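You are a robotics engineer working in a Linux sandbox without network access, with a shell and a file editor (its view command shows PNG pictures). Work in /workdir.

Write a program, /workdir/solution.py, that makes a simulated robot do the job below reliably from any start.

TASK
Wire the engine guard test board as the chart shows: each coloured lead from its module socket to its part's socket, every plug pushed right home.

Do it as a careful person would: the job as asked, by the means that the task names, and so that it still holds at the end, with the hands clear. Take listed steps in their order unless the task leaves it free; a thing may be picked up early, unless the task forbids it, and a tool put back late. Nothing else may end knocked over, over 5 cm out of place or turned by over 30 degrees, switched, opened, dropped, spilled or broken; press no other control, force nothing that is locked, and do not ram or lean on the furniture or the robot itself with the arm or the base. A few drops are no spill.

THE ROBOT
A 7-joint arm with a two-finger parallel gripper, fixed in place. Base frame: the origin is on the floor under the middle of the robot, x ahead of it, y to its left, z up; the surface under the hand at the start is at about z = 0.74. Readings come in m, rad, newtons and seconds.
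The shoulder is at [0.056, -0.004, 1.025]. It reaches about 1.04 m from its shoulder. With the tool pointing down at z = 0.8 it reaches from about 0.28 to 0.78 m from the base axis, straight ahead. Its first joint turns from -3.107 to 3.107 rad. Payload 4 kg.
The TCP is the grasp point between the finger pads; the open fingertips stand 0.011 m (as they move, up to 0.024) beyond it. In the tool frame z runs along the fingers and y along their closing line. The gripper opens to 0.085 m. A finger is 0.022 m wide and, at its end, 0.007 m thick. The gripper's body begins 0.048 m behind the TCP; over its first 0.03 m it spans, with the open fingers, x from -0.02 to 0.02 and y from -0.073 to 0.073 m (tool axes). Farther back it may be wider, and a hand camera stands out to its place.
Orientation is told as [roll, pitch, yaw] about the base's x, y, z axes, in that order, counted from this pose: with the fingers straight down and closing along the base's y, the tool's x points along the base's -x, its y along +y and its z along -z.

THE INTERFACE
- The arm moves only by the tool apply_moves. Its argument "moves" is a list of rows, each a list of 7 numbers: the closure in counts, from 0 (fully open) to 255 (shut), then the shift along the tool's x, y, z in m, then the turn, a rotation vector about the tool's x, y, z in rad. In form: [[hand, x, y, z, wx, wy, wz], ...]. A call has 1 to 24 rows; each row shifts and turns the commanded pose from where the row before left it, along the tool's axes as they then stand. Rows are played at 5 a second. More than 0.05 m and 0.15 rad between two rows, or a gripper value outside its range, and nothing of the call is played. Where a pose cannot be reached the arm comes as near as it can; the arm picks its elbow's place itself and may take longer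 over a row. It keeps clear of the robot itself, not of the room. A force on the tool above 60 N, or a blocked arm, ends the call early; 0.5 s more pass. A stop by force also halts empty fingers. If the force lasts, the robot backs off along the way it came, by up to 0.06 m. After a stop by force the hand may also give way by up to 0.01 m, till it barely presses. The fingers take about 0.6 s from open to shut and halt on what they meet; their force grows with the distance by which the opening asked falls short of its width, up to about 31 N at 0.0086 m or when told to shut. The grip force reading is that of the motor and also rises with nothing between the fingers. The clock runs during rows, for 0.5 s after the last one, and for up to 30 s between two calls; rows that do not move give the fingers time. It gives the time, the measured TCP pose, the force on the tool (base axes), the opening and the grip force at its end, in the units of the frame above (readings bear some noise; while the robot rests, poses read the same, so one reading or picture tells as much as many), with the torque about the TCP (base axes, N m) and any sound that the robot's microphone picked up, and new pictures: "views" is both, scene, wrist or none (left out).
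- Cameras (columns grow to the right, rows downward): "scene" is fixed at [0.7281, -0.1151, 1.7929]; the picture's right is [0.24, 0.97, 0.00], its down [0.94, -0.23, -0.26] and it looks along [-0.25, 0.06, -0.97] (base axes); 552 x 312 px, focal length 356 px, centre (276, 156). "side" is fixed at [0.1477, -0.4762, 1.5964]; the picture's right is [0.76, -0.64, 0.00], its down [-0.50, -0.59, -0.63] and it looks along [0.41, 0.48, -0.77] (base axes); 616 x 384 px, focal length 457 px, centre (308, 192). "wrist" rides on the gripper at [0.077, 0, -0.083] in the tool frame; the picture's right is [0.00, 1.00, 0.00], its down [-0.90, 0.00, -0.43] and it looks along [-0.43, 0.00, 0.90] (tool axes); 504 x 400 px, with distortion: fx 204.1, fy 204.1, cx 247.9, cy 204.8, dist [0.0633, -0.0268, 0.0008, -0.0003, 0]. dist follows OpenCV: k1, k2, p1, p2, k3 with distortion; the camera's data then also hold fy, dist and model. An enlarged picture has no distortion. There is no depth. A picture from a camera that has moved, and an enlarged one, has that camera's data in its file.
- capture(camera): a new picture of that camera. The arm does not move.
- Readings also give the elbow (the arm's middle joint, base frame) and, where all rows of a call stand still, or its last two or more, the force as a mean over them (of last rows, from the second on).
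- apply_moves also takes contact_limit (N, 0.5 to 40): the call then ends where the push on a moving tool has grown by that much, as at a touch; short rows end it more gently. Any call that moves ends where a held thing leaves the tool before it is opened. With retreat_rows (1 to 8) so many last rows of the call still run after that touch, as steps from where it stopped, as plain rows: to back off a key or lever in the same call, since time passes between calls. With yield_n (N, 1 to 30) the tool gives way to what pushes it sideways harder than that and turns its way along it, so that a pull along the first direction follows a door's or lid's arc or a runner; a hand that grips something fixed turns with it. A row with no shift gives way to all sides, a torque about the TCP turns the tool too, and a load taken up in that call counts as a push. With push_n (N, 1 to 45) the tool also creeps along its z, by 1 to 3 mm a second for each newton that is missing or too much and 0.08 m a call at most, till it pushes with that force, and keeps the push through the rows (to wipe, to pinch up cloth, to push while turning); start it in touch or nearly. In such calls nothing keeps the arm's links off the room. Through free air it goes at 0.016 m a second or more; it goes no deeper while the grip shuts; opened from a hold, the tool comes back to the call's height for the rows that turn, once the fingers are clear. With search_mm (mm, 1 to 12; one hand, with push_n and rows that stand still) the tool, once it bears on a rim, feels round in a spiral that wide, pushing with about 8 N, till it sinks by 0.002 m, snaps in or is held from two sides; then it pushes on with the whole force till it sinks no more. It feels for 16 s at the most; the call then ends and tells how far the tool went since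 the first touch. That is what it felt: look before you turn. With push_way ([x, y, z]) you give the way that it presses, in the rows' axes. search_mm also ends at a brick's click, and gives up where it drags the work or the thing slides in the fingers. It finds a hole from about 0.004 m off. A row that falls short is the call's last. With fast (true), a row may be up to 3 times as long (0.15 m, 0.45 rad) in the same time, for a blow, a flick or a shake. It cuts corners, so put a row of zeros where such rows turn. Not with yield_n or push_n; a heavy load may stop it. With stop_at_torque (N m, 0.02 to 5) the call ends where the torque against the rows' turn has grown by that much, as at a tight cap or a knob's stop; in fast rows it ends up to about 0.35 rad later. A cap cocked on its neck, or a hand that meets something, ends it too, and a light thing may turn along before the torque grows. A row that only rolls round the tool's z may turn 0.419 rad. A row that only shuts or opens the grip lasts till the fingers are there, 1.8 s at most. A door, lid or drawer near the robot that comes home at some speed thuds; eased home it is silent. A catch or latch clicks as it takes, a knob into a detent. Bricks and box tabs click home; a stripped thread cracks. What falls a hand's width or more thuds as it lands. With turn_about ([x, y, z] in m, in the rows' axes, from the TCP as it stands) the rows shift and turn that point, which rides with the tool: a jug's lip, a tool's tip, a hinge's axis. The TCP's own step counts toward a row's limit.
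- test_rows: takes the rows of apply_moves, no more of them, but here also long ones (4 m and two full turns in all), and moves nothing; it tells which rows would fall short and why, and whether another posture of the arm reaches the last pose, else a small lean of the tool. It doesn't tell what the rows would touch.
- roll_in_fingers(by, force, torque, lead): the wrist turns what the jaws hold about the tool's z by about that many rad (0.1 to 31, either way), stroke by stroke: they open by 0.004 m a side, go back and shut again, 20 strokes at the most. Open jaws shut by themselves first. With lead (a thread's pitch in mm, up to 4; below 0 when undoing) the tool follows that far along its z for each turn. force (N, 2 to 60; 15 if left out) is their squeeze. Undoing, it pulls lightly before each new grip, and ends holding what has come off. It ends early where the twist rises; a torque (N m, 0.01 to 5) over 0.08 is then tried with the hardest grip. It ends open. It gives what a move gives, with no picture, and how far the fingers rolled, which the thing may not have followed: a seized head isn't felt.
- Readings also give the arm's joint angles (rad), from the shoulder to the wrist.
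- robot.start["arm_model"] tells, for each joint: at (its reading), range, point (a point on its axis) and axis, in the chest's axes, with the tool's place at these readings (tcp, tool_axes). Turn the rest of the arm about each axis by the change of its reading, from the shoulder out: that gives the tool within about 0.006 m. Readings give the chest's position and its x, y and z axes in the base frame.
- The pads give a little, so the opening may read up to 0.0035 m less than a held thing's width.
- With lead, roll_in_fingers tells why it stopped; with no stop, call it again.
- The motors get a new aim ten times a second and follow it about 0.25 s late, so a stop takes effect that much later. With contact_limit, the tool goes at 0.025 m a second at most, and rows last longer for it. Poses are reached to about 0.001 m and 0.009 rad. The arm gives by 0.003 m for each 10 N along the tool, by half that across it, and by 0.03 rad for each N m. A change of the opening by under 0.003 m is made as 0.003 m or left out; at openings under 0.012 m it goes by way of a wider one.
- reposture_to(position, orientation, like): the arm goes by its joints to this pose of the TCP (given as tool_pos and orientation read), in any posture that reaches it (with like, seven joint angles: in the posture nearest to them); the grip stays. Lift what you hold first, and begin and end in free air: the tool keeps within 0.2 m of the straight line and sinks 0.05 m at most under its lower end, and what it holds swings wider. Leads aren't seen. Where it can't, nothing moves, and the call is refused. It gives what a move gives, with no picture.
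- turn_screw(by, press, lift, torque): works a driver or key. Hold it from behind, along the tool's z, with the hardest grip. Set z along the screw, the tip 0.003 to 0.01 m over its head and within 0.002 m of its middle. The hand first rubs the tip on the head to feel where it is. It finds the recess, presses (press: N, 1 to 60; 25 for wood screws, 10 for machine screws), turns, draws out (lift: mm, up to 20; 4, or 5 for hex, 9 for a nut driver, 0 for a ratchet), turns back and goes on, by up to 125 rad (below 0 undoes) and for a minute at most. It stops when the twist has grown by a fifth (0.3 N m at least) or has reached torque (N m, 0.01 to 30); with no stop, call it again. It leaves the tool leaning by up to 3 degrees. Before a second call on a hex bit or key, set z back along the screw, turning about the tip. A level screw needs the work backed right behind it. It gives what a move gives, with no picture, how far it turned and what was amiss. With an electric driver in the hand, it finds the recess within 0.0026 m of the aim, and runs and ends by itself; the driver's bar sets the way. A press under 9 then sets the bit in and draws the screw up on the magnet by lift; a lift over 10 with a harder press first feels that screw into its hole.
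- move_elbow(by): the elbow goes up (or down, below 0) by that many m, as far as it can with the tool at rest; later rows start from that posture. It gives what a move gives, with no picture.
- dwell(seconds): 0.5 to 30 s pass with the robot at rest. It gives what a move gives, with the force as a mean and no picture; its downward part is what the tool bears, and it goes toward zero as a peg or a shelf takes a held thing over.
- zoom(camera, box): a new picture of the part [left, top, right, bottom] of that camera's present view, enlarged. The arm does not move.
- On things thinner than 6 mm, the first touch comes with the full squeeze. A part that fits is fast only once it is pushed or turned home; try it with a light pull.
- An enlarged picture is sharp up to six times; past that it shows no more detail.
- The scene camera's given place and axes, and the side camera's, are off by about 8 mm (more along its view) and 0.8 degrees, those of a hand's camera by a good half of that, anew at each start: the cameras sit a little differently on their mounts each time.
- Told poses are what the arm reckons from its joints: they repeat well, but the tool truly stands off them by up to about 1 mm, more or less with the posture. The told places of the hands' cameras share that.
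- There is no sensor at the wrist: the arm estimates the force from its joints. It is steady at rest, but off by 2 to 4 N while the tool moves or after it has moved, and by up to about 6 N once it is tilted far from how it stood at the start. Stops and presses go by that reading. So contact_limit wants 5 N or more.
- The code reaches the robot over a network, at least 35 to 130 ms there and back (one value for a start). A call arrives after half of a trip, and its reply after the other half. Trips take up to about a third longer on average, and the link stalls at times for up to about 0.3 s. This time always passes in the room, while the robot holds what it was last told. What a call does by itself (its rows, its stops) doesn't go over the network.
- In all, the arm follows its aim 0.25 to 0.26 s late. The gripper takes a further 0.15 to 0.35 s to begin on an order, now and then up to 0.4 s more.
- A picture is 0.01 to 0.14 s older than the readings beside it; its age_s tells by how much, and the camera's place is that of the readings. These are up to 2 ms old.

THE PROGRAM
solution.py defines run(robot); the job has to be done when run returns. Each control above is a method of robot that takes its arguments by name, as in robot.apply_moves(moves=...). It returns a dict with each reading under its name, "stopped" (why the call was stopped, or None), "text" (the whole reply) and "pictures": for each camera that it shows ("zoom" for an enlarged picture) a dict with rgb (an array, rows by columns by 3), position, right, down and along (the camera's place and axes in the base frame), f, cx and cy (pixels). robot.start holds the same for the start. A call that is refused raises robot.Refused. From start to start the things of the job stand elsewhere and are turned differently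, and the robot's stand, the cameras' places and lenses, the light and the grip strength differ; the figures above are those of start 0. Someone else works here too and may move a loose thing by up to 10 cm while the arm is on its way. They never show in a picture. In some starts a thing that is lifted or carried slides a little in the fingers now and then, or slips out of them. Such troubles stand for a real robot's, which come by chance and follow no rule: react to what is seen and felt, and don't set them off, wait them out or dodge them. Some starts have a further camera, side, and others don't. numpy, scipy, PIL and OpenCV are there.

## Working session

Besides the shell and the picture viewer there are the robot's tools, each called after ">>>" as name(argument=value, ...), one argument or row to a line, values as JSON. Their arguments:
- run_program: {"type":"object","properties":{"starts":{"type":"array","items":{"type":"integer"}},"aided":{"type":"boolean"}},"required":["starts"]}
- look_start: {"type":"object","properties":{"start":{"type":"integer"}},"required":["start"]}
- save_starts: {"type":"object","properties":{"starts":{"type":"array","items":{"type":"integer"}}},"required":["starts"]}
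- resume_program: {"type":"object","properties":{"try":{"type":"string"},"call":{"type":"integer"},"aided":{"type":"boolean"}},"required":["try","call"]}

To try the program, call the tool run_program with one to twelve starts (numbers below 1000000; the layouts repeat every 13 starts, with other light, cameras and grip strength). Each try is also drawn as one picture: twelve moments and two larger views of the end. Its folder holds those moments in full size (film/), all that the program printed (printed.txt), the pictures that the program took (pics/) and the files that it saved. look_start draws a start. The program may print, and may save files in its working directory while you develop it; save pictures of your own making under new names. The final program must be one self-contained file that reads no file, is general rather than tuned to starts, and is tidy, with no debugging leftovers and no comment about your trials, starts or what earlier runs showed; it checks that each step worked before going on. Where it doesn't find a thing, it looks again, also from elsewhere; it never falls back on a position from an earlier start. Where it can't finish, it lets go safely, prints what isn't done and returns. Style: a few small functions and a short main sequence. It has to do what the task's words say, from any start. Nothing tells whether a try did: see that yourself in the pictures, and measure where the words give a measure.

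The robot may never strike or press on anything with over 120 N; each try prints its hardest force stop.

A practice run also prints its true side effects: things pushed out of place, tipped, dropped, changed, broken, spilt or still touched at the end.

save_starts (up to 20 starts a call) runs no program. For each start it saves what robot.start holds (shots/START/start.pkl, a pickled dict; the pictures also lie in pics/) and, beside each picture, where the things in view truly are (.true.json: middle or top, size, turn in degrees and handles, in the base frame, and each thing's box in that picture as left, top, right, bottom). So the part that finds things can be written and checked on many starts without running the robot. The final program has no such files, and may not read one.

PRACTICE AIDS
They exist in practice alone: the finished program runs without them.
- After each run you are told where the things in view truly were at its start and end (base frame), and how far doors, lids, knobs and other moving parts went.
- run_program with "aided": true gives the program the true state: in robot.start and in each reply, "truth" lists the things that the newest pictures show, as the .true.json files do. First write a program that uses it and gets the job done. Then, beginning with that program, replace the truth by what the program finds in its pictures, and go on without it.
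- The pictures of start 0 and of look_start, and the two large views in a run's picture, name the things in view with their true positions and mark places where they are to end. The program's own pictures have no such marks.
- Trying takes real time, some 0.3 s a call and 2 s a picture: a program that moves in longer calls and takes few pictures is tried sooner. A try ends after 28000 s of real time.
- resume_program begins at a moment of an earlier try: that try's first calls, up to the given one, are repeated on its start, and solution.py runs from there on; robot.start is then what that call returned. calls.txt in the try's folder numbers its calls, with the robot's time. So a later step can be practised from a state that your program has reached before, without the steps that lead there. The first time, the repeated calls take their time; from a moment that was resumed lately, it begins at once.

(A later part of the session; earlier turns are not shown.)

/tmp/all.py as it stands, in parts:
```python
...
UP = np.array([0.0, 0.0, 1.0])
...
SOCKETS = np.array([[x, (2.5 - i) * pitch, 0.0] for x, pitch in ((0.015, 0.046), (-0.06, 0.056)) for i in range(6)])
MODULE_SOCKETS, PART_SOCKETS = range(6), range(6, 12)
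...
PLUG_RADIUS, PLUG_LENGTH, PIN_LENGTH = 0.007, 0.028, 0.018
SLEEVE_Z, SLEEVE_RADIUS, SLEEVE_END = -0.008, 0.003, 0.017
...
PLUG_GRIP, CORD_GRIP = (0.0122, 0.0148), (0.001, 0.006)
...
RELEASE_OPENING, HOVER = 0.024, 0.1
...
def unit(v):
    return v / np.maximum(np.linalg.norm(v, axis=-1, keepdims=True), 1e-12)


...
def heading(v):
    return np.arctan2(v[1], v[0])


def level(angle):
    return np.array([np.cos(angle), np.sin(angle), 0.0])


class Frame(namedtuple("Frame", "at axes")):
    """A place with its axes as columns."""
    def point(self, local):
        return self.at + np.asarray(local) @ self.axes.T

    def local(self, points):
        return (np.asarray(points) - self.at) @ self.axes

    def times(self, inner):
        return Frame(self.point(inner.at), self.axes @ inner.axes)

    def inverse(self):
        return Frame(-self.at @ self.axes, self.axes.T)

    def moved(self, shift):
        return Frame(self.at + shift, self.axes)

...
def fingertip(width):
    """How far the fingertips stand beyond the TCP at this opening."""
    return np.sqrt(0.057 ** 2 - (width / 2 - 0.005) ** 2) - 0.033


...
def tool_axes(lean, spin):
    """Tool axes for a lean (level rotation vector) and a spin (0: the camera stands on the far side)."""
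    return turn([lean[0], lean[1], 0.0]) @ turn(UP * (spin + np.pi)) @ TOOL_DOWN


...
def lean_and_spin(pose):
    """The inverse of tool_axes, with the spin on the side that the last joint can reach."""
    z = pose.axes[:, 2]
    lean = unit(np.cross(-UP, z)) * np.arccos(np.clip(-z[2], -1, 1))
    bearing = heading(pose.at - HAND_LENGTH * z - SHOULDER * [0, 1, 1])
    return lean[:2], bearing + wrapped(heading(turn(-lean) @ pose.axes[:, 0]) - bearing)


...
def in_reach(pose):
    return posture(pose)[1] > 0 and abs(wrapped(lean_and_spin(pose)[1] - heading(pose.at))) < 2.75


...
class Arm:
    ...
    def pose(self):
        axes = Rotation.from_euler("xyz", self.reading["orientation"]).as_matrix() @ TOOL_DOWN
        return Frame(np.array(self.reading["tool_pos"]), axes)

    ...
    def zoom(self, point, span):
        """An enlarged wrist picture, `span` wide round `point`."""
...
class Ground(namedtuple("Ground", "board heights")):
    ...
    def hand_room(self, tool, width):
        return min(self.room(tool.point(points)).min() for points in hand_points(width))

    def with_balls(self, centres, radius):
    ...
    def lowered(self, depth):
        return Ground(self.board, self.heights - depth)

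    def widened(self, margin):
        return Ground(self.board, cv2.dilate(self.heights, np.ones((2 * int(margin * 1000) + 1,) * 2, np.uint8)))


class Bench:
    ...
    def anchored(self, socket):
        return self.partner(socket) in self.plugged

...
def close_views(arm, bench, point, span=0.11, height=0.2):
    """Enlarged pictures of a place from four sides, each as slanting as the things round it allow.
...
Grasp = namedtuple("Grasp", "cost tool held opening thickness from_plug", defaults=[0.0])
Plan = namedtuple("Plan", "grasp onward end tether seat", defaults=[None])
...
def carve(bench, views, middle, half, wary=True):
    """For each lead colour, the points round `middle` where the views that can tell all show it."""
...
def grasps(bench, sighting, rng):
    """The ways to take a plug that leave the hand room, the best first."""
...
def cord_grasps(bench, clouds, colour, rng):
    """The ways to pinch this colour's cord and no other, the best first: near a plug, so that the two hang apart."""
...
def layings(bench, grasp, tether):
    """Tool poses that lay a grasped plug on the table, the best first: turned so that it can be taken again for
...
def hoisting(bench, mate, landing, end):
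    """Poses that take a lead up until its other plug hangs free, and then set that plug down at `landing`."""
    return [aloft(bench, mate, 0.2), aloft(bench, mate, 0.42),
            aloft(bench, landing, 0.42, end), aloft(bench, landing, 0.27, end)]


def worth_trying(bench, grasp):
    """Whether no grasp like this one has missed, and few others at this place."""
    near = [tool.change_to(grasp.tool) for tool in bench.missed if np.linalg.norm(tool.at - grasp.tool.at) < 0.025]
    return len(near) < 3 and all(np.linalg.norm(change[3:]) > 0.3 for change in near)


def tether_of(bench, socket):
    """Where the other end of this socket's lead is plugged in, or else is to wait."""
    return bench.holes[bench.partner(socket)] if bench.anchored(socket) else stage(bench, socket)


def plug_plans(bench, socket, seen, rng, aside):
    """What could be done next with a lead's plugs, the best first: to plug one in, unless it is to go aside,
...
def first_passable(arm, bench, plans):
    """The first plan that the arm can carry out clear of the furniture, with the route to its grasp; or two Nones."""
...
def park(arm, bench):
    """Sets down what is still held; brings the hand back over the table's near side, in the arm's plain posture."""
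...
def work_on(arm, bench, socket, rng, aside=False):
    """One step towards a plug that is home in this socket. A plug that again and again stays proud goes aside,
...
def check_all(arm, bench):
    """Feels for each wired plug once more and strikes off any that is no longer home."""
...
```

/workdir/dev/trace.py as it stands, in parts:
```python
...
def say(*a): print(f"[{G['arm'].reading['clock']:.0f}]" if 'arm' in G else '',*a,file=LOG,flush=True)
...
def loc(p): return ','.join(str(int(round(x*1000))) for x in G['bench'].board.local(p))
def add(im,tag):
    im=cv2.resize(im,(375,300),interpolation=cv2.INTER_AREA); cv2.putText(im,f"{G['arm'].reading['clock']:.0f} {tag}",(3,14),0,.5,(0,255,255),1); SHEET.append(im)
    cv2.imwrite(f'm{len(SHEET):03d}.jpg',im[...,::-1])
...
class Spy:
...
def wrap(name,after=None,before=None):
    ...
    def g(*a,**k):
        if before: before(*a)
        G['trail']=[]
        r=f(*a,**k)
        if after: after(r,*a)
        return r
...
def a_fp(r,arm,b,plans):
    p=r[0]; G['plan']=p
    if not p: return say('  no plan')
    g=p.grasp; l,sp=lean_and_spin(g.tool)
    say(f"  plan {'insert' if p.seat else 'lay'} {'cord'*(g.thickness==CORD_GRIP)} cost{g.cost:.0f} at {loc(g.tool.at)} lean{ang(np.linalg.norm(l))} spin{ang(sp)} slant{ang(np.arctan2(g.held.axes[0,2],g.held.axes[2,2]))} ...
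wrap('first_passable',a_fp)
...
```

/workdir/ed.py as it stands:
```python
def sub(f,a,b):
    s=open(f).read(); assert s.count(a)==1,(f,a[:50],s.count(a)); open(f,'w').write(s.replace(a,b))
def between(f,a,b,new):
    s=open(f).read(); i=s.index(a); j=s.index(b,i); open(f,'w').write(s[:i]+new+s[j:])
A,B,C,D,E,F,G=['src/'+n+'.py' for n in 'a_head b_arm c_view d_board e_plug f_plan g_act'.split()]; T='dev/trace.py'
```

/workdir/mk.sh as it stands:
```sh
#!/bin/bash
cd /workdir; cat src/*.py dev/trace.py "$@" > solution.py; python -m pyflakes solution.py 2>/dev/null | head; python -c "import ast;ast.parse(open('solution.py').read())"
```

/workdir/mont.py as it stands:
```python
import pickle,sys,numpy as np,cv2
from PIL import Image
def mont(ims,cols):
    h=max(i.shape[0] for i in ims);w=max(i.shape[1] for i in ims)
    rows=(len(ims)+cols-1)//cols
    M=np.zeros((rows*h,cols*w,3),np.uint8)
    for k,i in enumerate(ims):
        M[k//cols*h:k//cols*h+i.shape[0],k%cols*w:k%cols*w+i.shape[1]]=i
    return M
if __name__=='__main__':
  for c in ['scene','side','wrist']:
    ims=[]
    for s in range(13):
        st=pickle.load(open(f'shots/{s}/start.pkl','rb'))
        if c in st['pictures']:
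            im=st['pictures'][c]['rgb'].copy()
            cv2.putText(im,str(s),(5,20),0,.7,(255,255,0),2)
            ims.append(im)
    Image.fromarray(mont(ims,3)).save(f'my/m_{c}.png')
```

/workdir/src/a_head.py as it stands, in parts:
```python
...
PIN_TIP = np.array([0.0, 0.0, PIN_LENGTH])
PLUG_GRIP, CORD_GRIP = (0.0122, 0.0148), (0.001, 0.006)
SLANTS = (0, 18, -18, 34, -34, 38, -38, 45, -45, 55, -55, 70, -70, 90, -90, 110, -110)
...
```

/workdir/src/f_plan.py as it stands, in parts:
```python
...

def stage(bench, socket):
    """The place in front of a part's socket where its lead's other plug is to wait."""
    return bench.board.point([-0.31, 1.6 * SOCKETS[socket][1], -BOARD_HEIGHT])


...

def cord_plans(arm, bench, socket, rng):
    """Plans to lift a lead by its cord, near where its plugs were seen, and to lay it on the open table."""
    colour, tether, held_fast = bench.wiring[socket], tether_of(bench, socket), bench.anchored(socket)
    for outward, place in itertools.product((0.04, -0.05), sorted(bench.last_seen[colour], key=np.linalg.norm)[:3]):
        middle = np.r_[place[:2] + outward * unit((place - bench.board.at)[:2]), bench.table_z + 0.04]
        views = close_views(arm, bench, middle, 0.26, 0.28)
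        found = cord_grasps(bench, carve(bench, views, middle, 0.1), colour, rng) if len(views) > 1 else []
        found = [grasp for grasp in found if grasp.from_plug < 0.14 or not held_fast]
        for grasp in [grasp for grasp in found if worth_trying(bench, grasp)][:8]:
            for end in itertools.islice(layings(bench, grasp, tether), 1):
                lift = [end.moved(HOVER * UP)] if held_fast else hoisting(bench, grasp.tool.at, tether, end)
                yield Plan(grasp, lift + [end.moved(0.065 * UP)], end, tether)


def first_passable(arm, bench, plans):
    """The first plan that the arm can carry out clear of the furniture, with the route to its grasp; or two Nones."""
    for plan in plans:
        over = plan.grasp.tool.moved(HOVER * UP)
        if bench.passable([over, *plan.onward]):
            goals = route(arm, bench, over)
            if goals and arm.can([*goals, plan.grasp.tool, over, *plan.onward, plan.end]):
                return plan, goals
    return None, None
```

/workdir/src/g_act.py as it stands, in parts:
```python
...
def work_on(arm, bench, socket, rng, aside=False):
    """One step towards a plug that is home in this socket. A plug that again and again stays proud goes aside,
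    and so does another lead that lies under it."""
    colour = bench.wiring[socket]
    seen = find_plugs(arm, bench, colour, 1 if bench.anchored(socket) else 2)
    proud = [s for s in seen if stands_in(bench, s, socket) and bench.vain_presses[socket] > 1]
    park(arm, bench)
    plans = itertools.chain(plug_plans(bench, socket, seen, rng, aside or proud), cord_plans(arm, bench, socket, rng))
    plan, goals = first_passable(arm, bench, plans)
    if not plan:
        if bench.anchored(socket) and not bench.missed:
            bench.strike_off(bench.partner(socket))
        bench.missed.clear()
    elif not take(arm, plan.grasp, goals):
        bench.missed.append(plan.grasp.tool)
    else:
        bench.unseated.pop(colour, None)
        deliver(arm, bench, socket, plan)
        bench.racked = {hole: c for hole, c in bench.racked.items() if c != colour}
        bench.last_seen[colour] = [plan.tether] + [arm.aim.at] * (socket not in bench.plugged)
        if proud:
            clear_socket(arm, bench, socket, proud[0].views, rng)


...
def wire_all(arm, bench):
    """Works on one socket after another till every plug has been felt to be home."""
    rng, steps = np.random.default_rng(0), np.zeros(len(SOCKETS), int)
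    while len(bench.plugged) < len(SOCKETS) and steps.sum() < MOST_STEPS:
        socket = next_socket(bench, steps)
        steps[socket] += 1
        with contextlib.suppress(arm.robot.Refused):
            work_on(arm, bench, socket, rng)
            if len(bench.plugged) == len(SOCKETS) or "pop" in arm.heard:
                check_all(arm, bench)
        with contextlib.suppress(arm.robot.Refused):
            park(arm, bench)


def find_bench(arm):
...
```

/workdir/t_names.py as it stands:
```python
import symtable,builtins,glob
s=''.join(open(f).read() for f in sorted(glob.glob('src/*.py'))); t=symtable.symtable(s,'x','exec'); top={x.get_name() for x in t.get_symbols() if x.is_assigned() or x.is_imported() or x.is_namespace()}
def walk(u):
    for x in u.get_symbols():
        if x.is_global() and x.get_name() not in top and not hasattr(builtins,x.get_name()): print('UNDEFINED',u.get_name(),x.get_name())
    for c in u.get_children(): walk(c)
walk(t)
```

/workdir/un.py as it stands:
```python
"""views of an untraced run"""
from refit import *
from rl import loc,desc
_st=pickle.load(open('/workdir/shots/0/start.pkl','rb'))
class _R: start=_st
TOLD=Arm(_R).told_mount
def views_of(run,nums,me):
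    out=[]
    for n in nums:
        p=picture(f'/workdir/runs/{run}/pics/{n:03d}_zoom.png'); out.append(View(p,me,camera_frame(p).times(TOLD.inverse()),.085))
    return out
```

View /workdir/my/a.png

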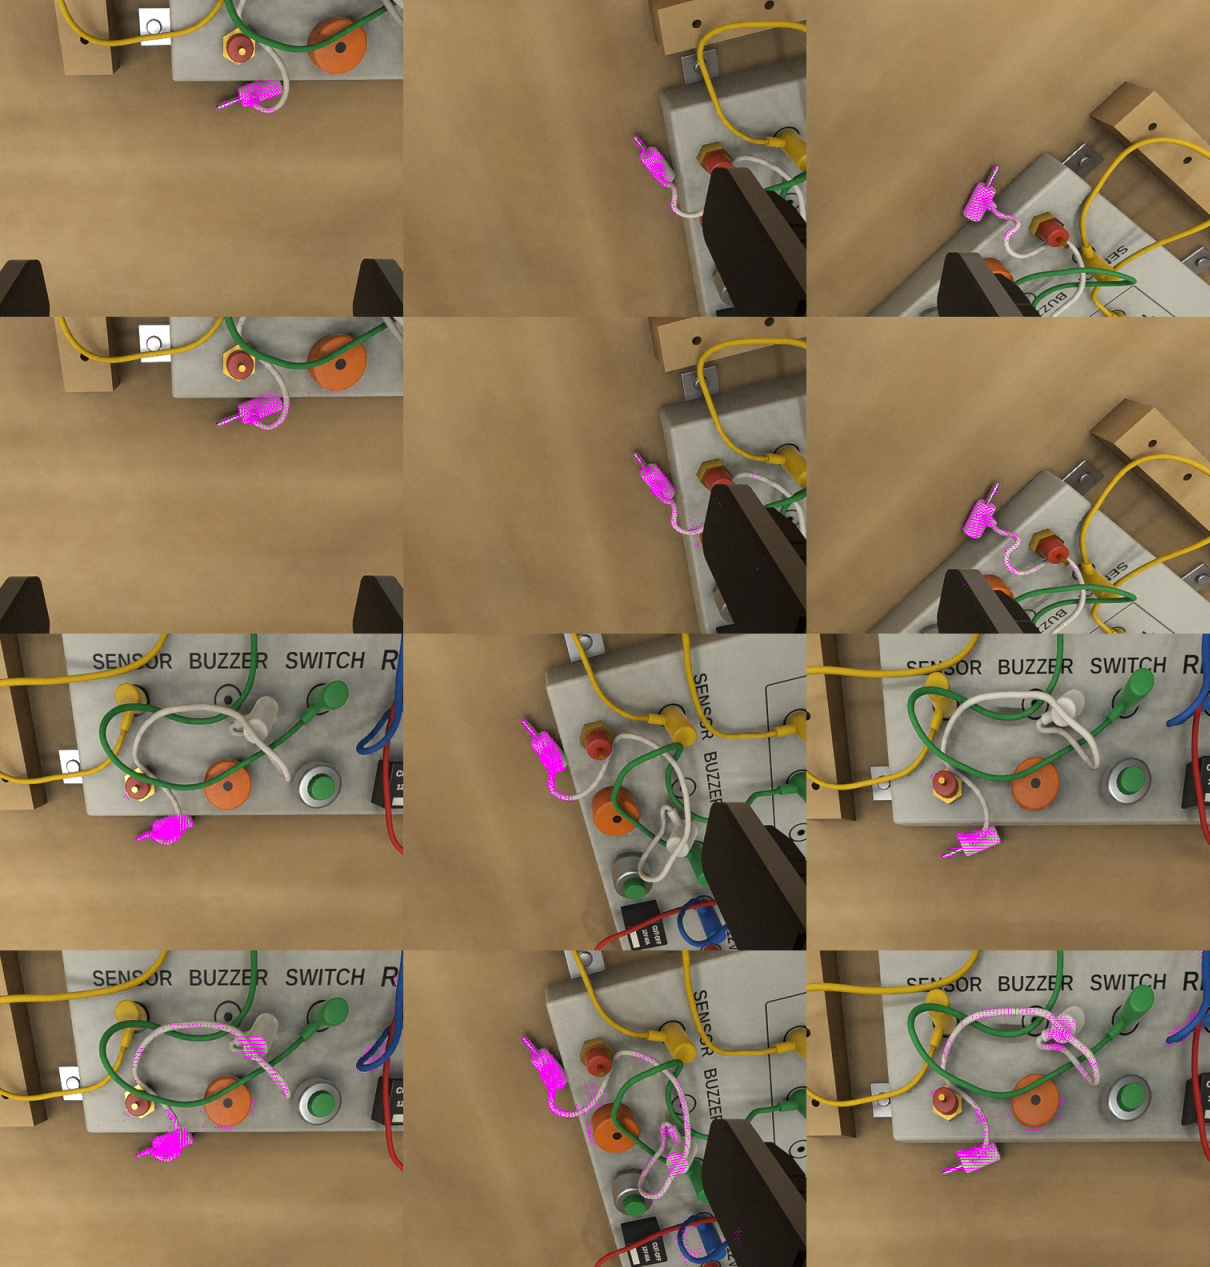

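```bash
cd /workdir && export OMP_NUM_THREADS=1 && cat > e4.py <<'E'
from ed import *
sub(A,'PLUG_GRIP, CORD_GRIP = (0.0122, 0.0148), (0.001, 0.006)','PLUG_GRIP, CORD_GRIP, SLEEVE_GRIP = (0.0122, 0.0148), (0.001, 0.006), (0.001, 0.0075)')
sub(F,'''def stage(bench, socket):''','''def sleeve_grasps(bench, plug):
    """The ways to pinch a plug by its sleeve, which need no room beside its body, the best first."""
    body = plug.point(np.linspace(-0.004, -0.024, 11)[:, None] * UP)
    ground = bench.ground().widened(0.001).lowered(0.0007).with_balls(body, PLUG_RADIUS + 0.001)
    end, tip, found = plug.point([SLEEVE_END, 0.0, SLEEVE_Z]), fingertip(0.0), []
    for way, lean, aside in itertools.product(np.arange(24) * np.pi / 12, (0.0, 0.4), (0.0, 0.005, -0.005)):
        axes = tool_axes(-lean * level(heading(end) + np.pi / 2), way)
        tool = Frame(end - axes @ [aside, 0.0, tip - 0.008], axes)
        tool = tool.moved(-min(0.0, ground.hand_room(tool, 0.021), ground.hand_room(tool, 2 * SLEEVE_RADIUS)) * UP)
        depth, skew = tip - tool.local(end)[2], abs(axes[:, 1] @ plug.axes[:, 0])
        if depth > 0.002 and skew < 0.35 and in_reach(tool):
            found.append(Grasp(10 * skew + 5 * lean - 1000 * depth, tool, tool.inverse().times(plug), 0.021, SLEEVE_GRIP))
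    return sorted(found, key=lambda grasp: grasp.cost)


def stage(bench, socket):''')
between(F,'def cord_plans','def first_passable','''def pinches(arm, bench, colour, seen, rng):
    """Lists of ways to pinch a lead: by its cord, near where its plugs were seen, and at last by a plug's sleeve."""
    for outward, place in itertools.product((0.04, -0.05), sorted(bench.last_seen[colour], key=np.linalg.norm)[:3]):
        middle = np.r_[place[:2] + outward * unit((place - bench.board.at)[:2]), bench.table_z + 0.04]
        views = close_views(arm, bench, middle, 0.26, 0.28)
        if len(views) > 1:
            yield cord_grasps(bench, carve(bench, views, middle, 0.1), colour, rng)
    yield from (sleeve_grasps(bench, sighting.plug) for sighting in seen if not sighting.standing)


def cord_plans(arm, bench, socket, seen, rng):
    """Plans to lift a lead in a pinch and to lay it on the open table."""
    tether, held_fast = tether_of(bench, socket), bench.anchored(socket)
    for found in pinches(arm, bench, bench.wiring[socket], seen, rng):
        found = [grasp for grasp in found if grasp.from_plug < 0.14 or not held_fast]
        for grasp in [grasp for grasp in found if worth_trying(bench, grasp)][:8]:
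            for end in itertools.islice(layings(bench, grasp, tether), 1):
                lift = [end.moved(HOVER * UP)] if held_fast else hoisting(bench, grasp.tool.at, tether, end)
                yield Plan(grasp, lift + [end.moved(0.065 * UP)], end, tether)


''')
sub(G,'''    plans = itertools.chain(plug_plans(bench, socket, seen, rng, aside or proud), cord_plans(arm, bench, socket, rng))
    plan, goals = first_passable(arm, bench, plans)
''','''    plans = plug_plans(bench, socket, seen, rng, aside or proud), cord_plans(arm, bench, socket, seen, rng)
    plan, goals = first_passable(arm, bench, itertools.chain(*plans))
''')
sub(G,'''            work_on(arm, bench, socket, rng)
            if len(bench.plugged) == len(SOCKETS) or "pop" in arm.heard:
                check_all(arm, bench)
        with contextlib.suppress(arm.robot.Refused):
            park(arm, bench)
''','''            work_on(arm, bench, socket, rng)
        with contextlib.suppress(arm.robot.Refused):
            park(arm, bench)
            if len(bench.plugged) == len(SOCKETS) or "pop" in arm.heard:
                check_all(arm, bench)
                park(arm, bench)
''')
sub(T,"{'cord'*(g.thickness==CORD_GRIP)}","{'cord'*(g.thickness==CORD_GRIP)+'sleeve'*(g.thickness==SLEEVE_GRIP)}")
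E
python e4.py; awk 'length>120{print FILENAME": "FNR}' src/*.py; python t_names.py; head -9 t_u2.py > t_u3.py; cat >> t_u3.py <<'E'
import time; t=time.time(); g=sleeve_grasps(B,p); print(time.time()-t,len(g),[(round(x.cost,1),loc(B,x.tool.at),np.round(lean_and_spin(x.tool)[1],2)) for x in g[:6]])
print([loc(B,e.at) for e in itertools.islice(layings(B,g[0],stage(B,7)),3)])
E
python t_u3.py
```

```text
src/f_plan.py: 120
['-145,127,-21', '-142,111,-21']
-146,134,-22 tilt92 pin112 slv-113/87 0.5470147708453694
grasps 0
0.03341555595397949 6 [(np.float64(-7.6), '-148,125,10', np.float64(0.26)), (np.float64(-7.5), '-144,126,10', np.float64(-0.0)), (np.float64(-7.5), '-149,126,10', np.float64(-0.0)), (np.float64(-7.5), '-148,127,10', np.float64(-0.26)), (np.float64(-7.5), '-148,127,10', np.float64(2.88)), (np.float64(-5.1), '-154,125,8', np.float64(0.0))]
['-195,318,9', '-173,340,9', '-195,338,9']
```

```bash
cd /workdir && python - <<'E'
from ed import *
sub(F,'''            found.append(Grasp(10 * skew + 5 * lean - 1000 * depth, tool, tool.inverse().times(plug), 0.021, SLEEVE_GRIP))
''','''            cost = 10 * skew + 5 * lean - 1000 * depth + 200 * abs(aside)
            found.append(Grasp(cost, tool, tool.inverse().times(plug), 0.021, SLEEVE_GRIP))
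''')
E
cat > dev/slv.py <<'E'
MOST_STEPS=4
def plug_plans(*a): return []
def pinches(arm,bench,colour,seen,rng):
    for s in seen:
        if not s.standing:
            g=sleeve_grasps(bench,s.plug); say('  sleeve grasps',len(g),'body grasps',len(grasps(bench,s,rng))); yield g
def next_socket(bench,steps):
    loose=[s for s in PART_SOCKETS if bench.wiring[s] not in bench.racked.values()]
    return min(loose,key=lambda s:steps[s])
wrap('take',lambda r,arm,g,goals:add(arm.zoom(arm.pose.point([0,0,.03]),.1).rgb,f'took {r}'))
E
./mk.sh dev/slv.py
```

```text
(no output)
```

>>> run_program(
  starts=[9,5,3],
  aided=true,
)

```text
start 9: the program ran to its end; ended at 356 s after 232 calls; force stops 0; side effects: none; picture: runs/034_start9/film.png
truly, at the start (base frame, m): green test lead middle [0.477, 0.113, 0.777]; green test plug middle [0.426, 0.105, 0.746], turned -83.0 degrees; green test plug middle [0.549, 0.134, 0.746], turned 108.0 degrees; black test lead middle [0.597, 0.217, 0.761]; black test plug middle [0.608, 0.142, 0.747], turned 64.0 degrees; black test plug middle [0.631, 0.177, 0.77], turned 90.0 degrees; blue test lead middle [0.735, 0.155, 0.774]; blue test plug middle [0.669, 0.139, 0.752], turned 79.0 degrees; blue test plug middle [0.748, 0.254, 0.747], turned -85.0 degrees; yellow test lead middle [0.425, -0.216, 0.744]; yellow test plug middle [0.373, -0.232, 0.746], turned -136.0 degrees; yellow test plug middle [0.408, -0.157, 0.748], turned 75.0 degrees; red test lead middle [0.61, -0.376, 0.752]; red test plug middle [0.589, -0.297, 0.77], turned -90.0 degrees; red test plug middle [0.631, -0.297, 0.77], turned -90.0 degrees; white test lead middle [0.73, -0.324, 0.766]
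truly, at the end (base frame, m): green test lead middle [0.477, 0.113, 0.777]; green test plug middle [0.426, 0.105, 0.746], turned -83.0 degrees; green test plug middle [0.549, 0.134, 0.746], turned 108.0 degrees; black test lead middle [0.597, 0.217, 0.761]; black test plug middle [0.608, 0.142, 0.747], turned 64.0 degrees; black test plug middle [0.631, 0.177, 0.77], turned 90.0 degrees; blue test lead middle [0.735, 0.155, 0.774]; blue test plug middle [0.669, 0.139, 0.752], turned 79.0 degrees; blue test plug middle [0.748, 0.254, 0.747], turned -85.0 degrees; yellow test lead middle [0.392, 0.05, 0.756]; yellow test plug middle [0.334, 0.159, 0.747], turned 19.0 degrees; yellow test plug middle [0.383, -0.072, 0.752], turned -59.0 degrees; red test lead middle [0.61, -0.376, 0.752]; red test plug middle [0.589, -0.297, 0.77], turned -90.0 degrees; red test plug middle [0.631, -0.297, 0.77], turned -90.0 degrees; white test lead middle [0.346, -0.103, 0.756]
Not done: the yellow lead isn't home in its module socket.
Not done: the green lead isn't home in its module socket.
Not done: the white lead isn't home in its module socket.
Not done: the red lead isn't home in its module socket.
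Not done: the blue lead isn't home in its module socket.
Not done: the black lead isn't home in its module socket.
Not done: the yellow lead isn't home in its part socket.
Not done: the white lead isn't home in its part socket.
Not done: the green lead isn't home in its part socket.
Not done: the blue lead isn't home in its part socket.
Not done: the red lead isn't home in its part socket.
Not done: the black lead isn't home in its part socket.
plugged 0 clock 355.9

start 5: the program ran to its end; ended at 254 s after 206 calls; force stops 0; side effects: none; picture: runs/034_start5/film.png
truly, at the start (base frame, m): green test lead middle [0.576, 0.191, 0.754]; green test plug middle [0.534, 0.147, 0.746], turned -104.0 degrees; green test plug middle [0.647, 0.177, 0.77], turned 90.0 degrees; black test lead middle [0.71, 0.256, 0.752]; black test plug middle [0.689, 0.177, 0.77], turned 90.0 degrees; black test plug middle [0.731, 0.177, 0.77], turned 90.0 degrees; blue test lead middle [0.837, 0.183, 0.756]; blue test plug middle [0.79, 0.144, 0.747], turned -86.0 degrees; blue test plug middle [0.842, 0.223, 0.746], turned 123.0 degrees; yellow test lead middle [0.665, -0.307, 0.761]; yellow test plug middle [0.574, -0.307, 0.747], turned -9.0 degrees; yellow test plug middle [0.67, -0.261, 0.746], turned 78.0 degrees; red test lead middle [0.71, -0.376, 0.752]; red test plug middle [0.689, -0.297, 0.77], turned -90.0 degrees; red test plug middle [0.731, -0.297, 0.77], turned -90.0 degrees; white test lead middle [0.853, -0.367, 0.749]
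truly, at the end (base frame, m): green test lead middle [0.576, 0.191, 0.754]; green test plug middle [0.534, 0.147, 0.746], turned -104.0 degrees; green test plug middle [0.647, 0.177, 0.77], turned 90.0 degrees; black test lead middle [0.71, 0.256, 0.752]; black test plug middle [0.689, 0.177, 0.77], turned 90.0 degrees; black test plug middle [0.731, 0.177, 0.77], turned 90.0 degrees; blue test lead middle [0.837, 0.183, 0.756]; blue test plug middle [0.79, 0.144, 0.747], turned -86.0 degrees; blue test plug middle [0.842, 0.223, 0.746], turned 123.0 degrees; yellow test lead middle [0.665, -0.307, 0.761]; yellow test plug middle [0.574, -0.307, 0.747], turned -9.0 degrees; yellow test plug middle [0.67, -0.261, 0.746], turned 78.0 degrees; red test lead middle [0.71, -0.376, 0.752]; red test plug middle [0.689, -0.297, 0.77], turned -90.0 degrees; red test plug middle [0.731, -0.297, 0.77], turned -90.0 degrees; white test lead middle [0.853, -0.367, 0.749]
Not done: the yellow lead isn't home in its module socket.
Not done: the green lead isn't home in its module socket.
Not done: the white lead isn't home in its module socket.
Not done: the red lead isn't home in its module socket.
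Not done: the blue lead isn't home in its module socket.
Not done: the black lead isn't home in its module socket.
Not done: the yellow lead isn't home in its part socket.
Not done: the white lead isn't home in its part socket.
Not done: the green lead isn't home in its part socket.
Not done: the blue lead isn't home in its part socket.
Not done: the red lead isn't home in its part socket.
Not done: the black lead isn't home in its part socket.
plugged 0 clock 253.8

start 3: the program ran to its end; ended at 381 s after 242 calls; force stops 0; side effects: none; picture: runs/034_start3/film.png
truly, at the start (base frame, m): green test lead middle [0.541, 0.238, 0.749]; green test plug middle [0.466, 0.188, 0.746], turned 17.0 degrees; green test plug middle [0.535, 0.159, 0.77], turned 57.0 degrees; black test lead middle [0.611, 0.197, 0.766]; black test plug middle [0.597, 0.142, 0.747], turned -94.0 degrees; black test plug middle [0.63, 0.14, 0.75], turned 105.0 degrees; blue test lead middle [0.696, 0.137, 0.787]; blue test plug middle [0.71, 0.138, 0.746], turned -71.0 degrees; blue test plug middle [0.759, 0.126, 0.746], turned 146.0 degrees; yellow test lead middle [0.524, -0.389, 0.748]; yellow test plug middle [0.451, -0.334, 0.747], turned -73.0 degrees; yellow test plug middle [0.547, -0.297, 0.77], turned -91.0 degrees; red test lead middle [0.574, -0.327, 0.761]; red test plug middle [0.564, -0.264, 0.746], turned 107.0 degrees; red test plug middle [0.631, -0.297, 0.77], turned -90.0 degrees; white test lead middle [0.687, -0.391, 0.748]
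truly, at the end (base frame, m): green test lead middle [0.331, 0.09, 0.749]; green test plug middle [0.295, -0.042, 0.747], turned 39.0 degrees; green test plug middle [0.411, 0.191, 0.749], turned -103.0 degrees; black test lead middle [0.611, 0.197, 0.766]; black test plug middle [0.597, 0.142, 0.748], turned -94.0 degrees; black test plug middle [0.63, 0.14, 0.75], turned 105.0 degrees; blue test lead middle [0.7, 0.18, 0.77]; blue test plug middle [0.708, 0.144, 0.75], turned -77.0 degrees; blue test plug middle [0.751, 0.119, 0.747], turned 119.0 degrees; yellow test lead middle [0.308, 0.006, 0.75]; yellow test plug middle [0.321, -0.103, 0.754], turned -24.0 degrees; yellow test plug middle [0.283, 0.157, 0.748], turned -90.0 degrees; red test lead middle [0.573, -0.327, 0.759]; red test plug middle [0.565, -0.262, 0.747], turned 103.0 degrees; red test plug middle [0.631, -0.297, 0.77], turned -90.0 degrees; white test lead middle [0.687, -0.391, 0.748]
Not done: the yellow lead isn't home in its module socket.
Not done: the green lead isn't home in its module socket.
Not done: the white lead isn't home in its module socket.
Not done: the red lead isn't home in its module socket.
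Not done: the blue lead isn't home in its module socket.
Not done: the black lead isn't home in its module socket.
Not done: the yellow lead isn't home in its part socket.
Not done: the white lead isn't home in its part socket.
Not done: the green lead isn't home in its part socket.
Not done: the blue lead isn't home in its part socket.
Not done: the red lead isn't home in its part socket.
Not done: the black lead isn't home in its part socket.
plugged 0 clock 381.3
```

```bash
cd /workdir; for s in 9 5 3; do grep -v "^\[[0-9]*\] \(bench\|seen\)" runs/034_start$s/log.txt | cut -c1-160; echo; done; python - <<'E'
import glob,cv2
from mont import mont
fs=sorted(glob.glob('runs/034_start[93]/m*.jpg'))
cv2.imwrite('my/a.png',mont([cv2.imread(f) for f in fs],4))
E
```

```text
[81] == socket 6 yellow call 49
[106]   examine yellow -201,-101,-20 4 -208,-101,-24 tilt90 pin165 slv75/14
[124]   examine yellow -239,-165,-20 4 -230,-173,-23 tilt91 pin-46 slv-136/-9
[132]   sleeve grasps 4 body grasps 10
[132]   plan lay sleeve cost-7 at -195,-82,-4 lean0 spin75 slant-125 open0.021 
[149]   take True 0.0059 
[172]   carry True 0.0059 -227,-5,73
[178]   laid at -226,-4,8 pin -179 slv 91
[178]   -> not yet
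[187] == socket 7 white call 103
[201]   examine white 154,-267,-20 4 162,-266,-24 tilt89 pin16 slv-74/10
[212]   examine white 61,-211,-19 4 41,-199,-18 tilt101 pin153 slv64/-6
[217]   sleeve grasps 4 body grasps 6
[217]   plan lay sleeve cost-1 at 154,-286,-1 lean23 spin-75 slant-11 open0.021 
[234]   take True 0.0059 
[258]   carry True 0.0059 -237,-139,62
[264]   laid at -237,-139,-2 pin 4 slv -97
[264]   -> not yet
[272] == socket 8 green call 157
[292]   examine green -189,169,-19 4 -180,170,-24 tilt90 pin7 slv-83/-9
[311]   examine green -54,191,-19 4 -64,187,-23 tilt91 pin-162 slv108/-14
[317]   sleeve grasps 0 body grasps 6
[317]   sleeve grasps 0 body grasps 0
[317]   no plan
[317]   -> not yet
[322] == socket 9 blue call 196
[335]   examine blue 133,316,-20 4 143,319,-24 tilt89 pin5 slv-85/-2
[345]   examine blue 62,193,-16 4 54,194,-18 tilt90 pin169 slv79/-9
[351]   sleeve grasps 0 body grasps 7
[351]   sleeve grasps 0 body grasps 0
[351]   no plan
[351]   -> not yet
[356] end

[93] == socket 6 yellow call 56
[114]   examine yellow -143,-254,-20 4 -141,-242,-24 tilt90 pin82 slv-8/7
[129]   examine yellow -35,-205,-19 4 -45,-205,-24 tilt89 pin168 slv78/-4
[135]   sleeve grasps 0 body grasps 16
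[135]   sleeve grasps 0 body grasps 0
[135]   no plan
[135]   -> not yet
[141] == socket 9 blue call 95
[153]   examine blue 135,281,-20 4 130,276,-24 tilt90 pin-147 slv123/-10
[164]   examine blue 77,209,-19 4 85,210,-24 tilt89 pin4 slv-86/5
[170]   sleeve grasps 0 body grasps 0
[170]   sleeve grasps 0 body grasps 0
[170]   no plan
[170]   -> not yet
[175] == socket 6 yellow call 131
[193]   examine yellow -143,-252,-20 4 -141,-242,-24 tilt90 pin82 slv-8/7
[208]   examine yellow -35,-206,-19 4 -45,-205,-24 tilt88 pin168 slv78/-3
[214]   sleeve grasps 0 body grasps 16
[214]   sleeve grasps 0 body grasps 0
[214]   no plan
[214]   -> not yet
[220] == socket 9 blue call 170
[232]   examine blue 136,280,-19 4 131,276,-24 tilt90 pin-147 slv123/-9
[243]   examine blue 77,208,-19 4 85,210,-23 tilt90 pin4 slv-86/6
[248]   sleeve grasps 0 body grasps 0
[248]   sleeve grasps 0 body grasps 0
[248]   no plan
[248]   -> not yet
[254] end

[69] == socket 6 yellow call 42
[89]   examine yellow -165,-270,-20 4 -156,-267,-24 tilt89 pin17 slv-73/8
[110]   examine yellow -63,-232,9 4 -63,-232,-6 tilt0 pin111 slv-92/0 standing
[120]   sleeve grasps 6 body grasps 32
[120]   plan lay sleeve cost-7 at -158,-291,-6 lean0 spin-75 slant-66 open0.021 
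[137]   take True 0.0061 
[161]   carry True 0.0061 -281,-51,63
[167]   laid at -281,-50,-2 pin 32 slv -58
[167]   -> not yet
[175] == socket 8 green call 99
[192]   examine green -148,241,-19 4 -150,251,-24 tilt89 pin107 slv16/-4
[211]   examine green -93,214,-20 4 -77,215,-5 tilt1 pin114 slv57/0
[217]   sleeve grasps 0 body grasps 0
[217]   sleeve grasps 6 body grasps 394
[217]   plan lay sleeve cost-6 at -66,234,18 lean0 spin60 slant0 open0.021 
[243]   take True 0.0061 
[266]   carry True 0.0061 -203,264,83
[272]   laid at -203,264,18 pin -109 slv -115
[272]   -> not yet
[282] == socket 9 blue call 157
[295]   examine blue 154,187,-20 4 151,179,-24 tilt90 pin-124 slv146/-8
[308]   examine blue 98,201,-19 4 104,205,-24 tilt89 pin19 slv-71/-14
[313]   sleeve grasps 2 body grasps 0
[313]   plan lay sleeve cost-3 at 137,197,-7 lean0 spin150 slant90 open0.021 
[332]    ! stopped in row 6: the held thing left the tool; the commanded pose is now the measured one [] F [1.2, -0.3, 1.2] w 0.0
[333]   take False 0.0 [(862.4, -1, 1), (783.2, 2, 2), (763.7, 2, 2), (763.9, 2, 1), (793.2, 0, 2), (860.8, 1, 1)]
[333]   -> not yet
[343] == socket 11 black call 206
[358]   examine black 16,197,-19 4 25,198,-24 tilt85 pin20 slv105/41
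[371]   examine black -13,206,-19 4 -8,207,-24 tilt89 pin-4 slv-94/7
[376]   sleeve grasps 0 body grasps 0
[376]   sleeve grasps 0 body grasps 0
[376]   no plan
[376]   -> not yet
[381] end
```

View /workdir/my/a.png

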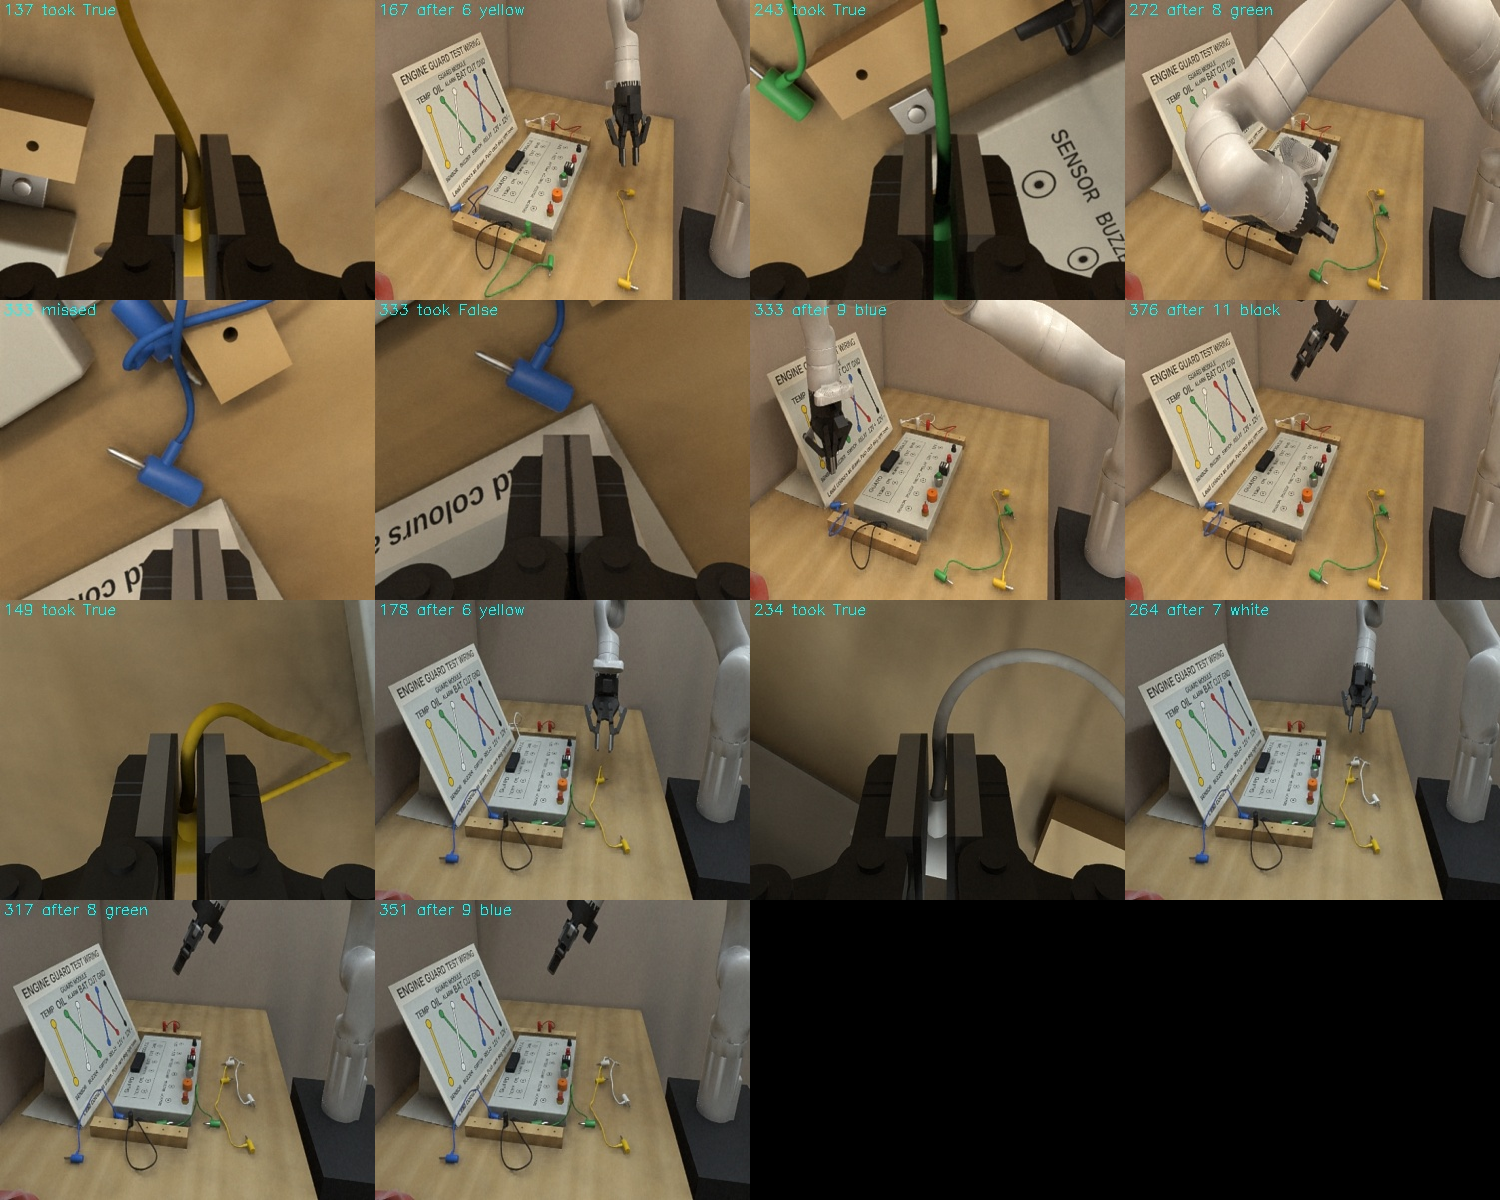

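```bash
cd /workdir && export OMP_NUM_THREADS=1 && python - <<'E'
from ed import *
sub(F,'''    ground = bench.ground().widened(0.001).lowered(0.0007).with_balls(body, PLUG_RADIUS + 0.001)''','''    ground = bench.ground().widened(0.001).lowered(0.0015).with_balls(body, PLUG_RADIUS + 0.001)''')
sub(F,'(0.0, 0.4), (0.0, 0.005, -0.005)):','(0.0, 0.4), np.linspace(-0.008, 0.008, 5)):')
E
python t_u3.py | tail -2; awk 'length>120{print FILENAME": "FNR}' src/*.py; python t_names.py; ./mk.sh; cp -r src /tmp/src035
```

```text
0.05261635780334473 17 [(np.float64(-7.5), '-144,126,10', np.float64(-0.0)), (np.float64(-6.7), '-148,126,10', np.float64(-0.0)), (np.float64(-6.0), '-151,124,10', np.float64(0.26)), (np.float64(-5.9), '-152,126,10', np.float64(-0.0)), (np.float64(-5.9), '-151,128,10', np.float64(-0.26)), (np.float64(-5.9), '-151,128,10', np.float64(2.88))]
['-164,336,12', '-185,316,12', '-185,336,12']
```

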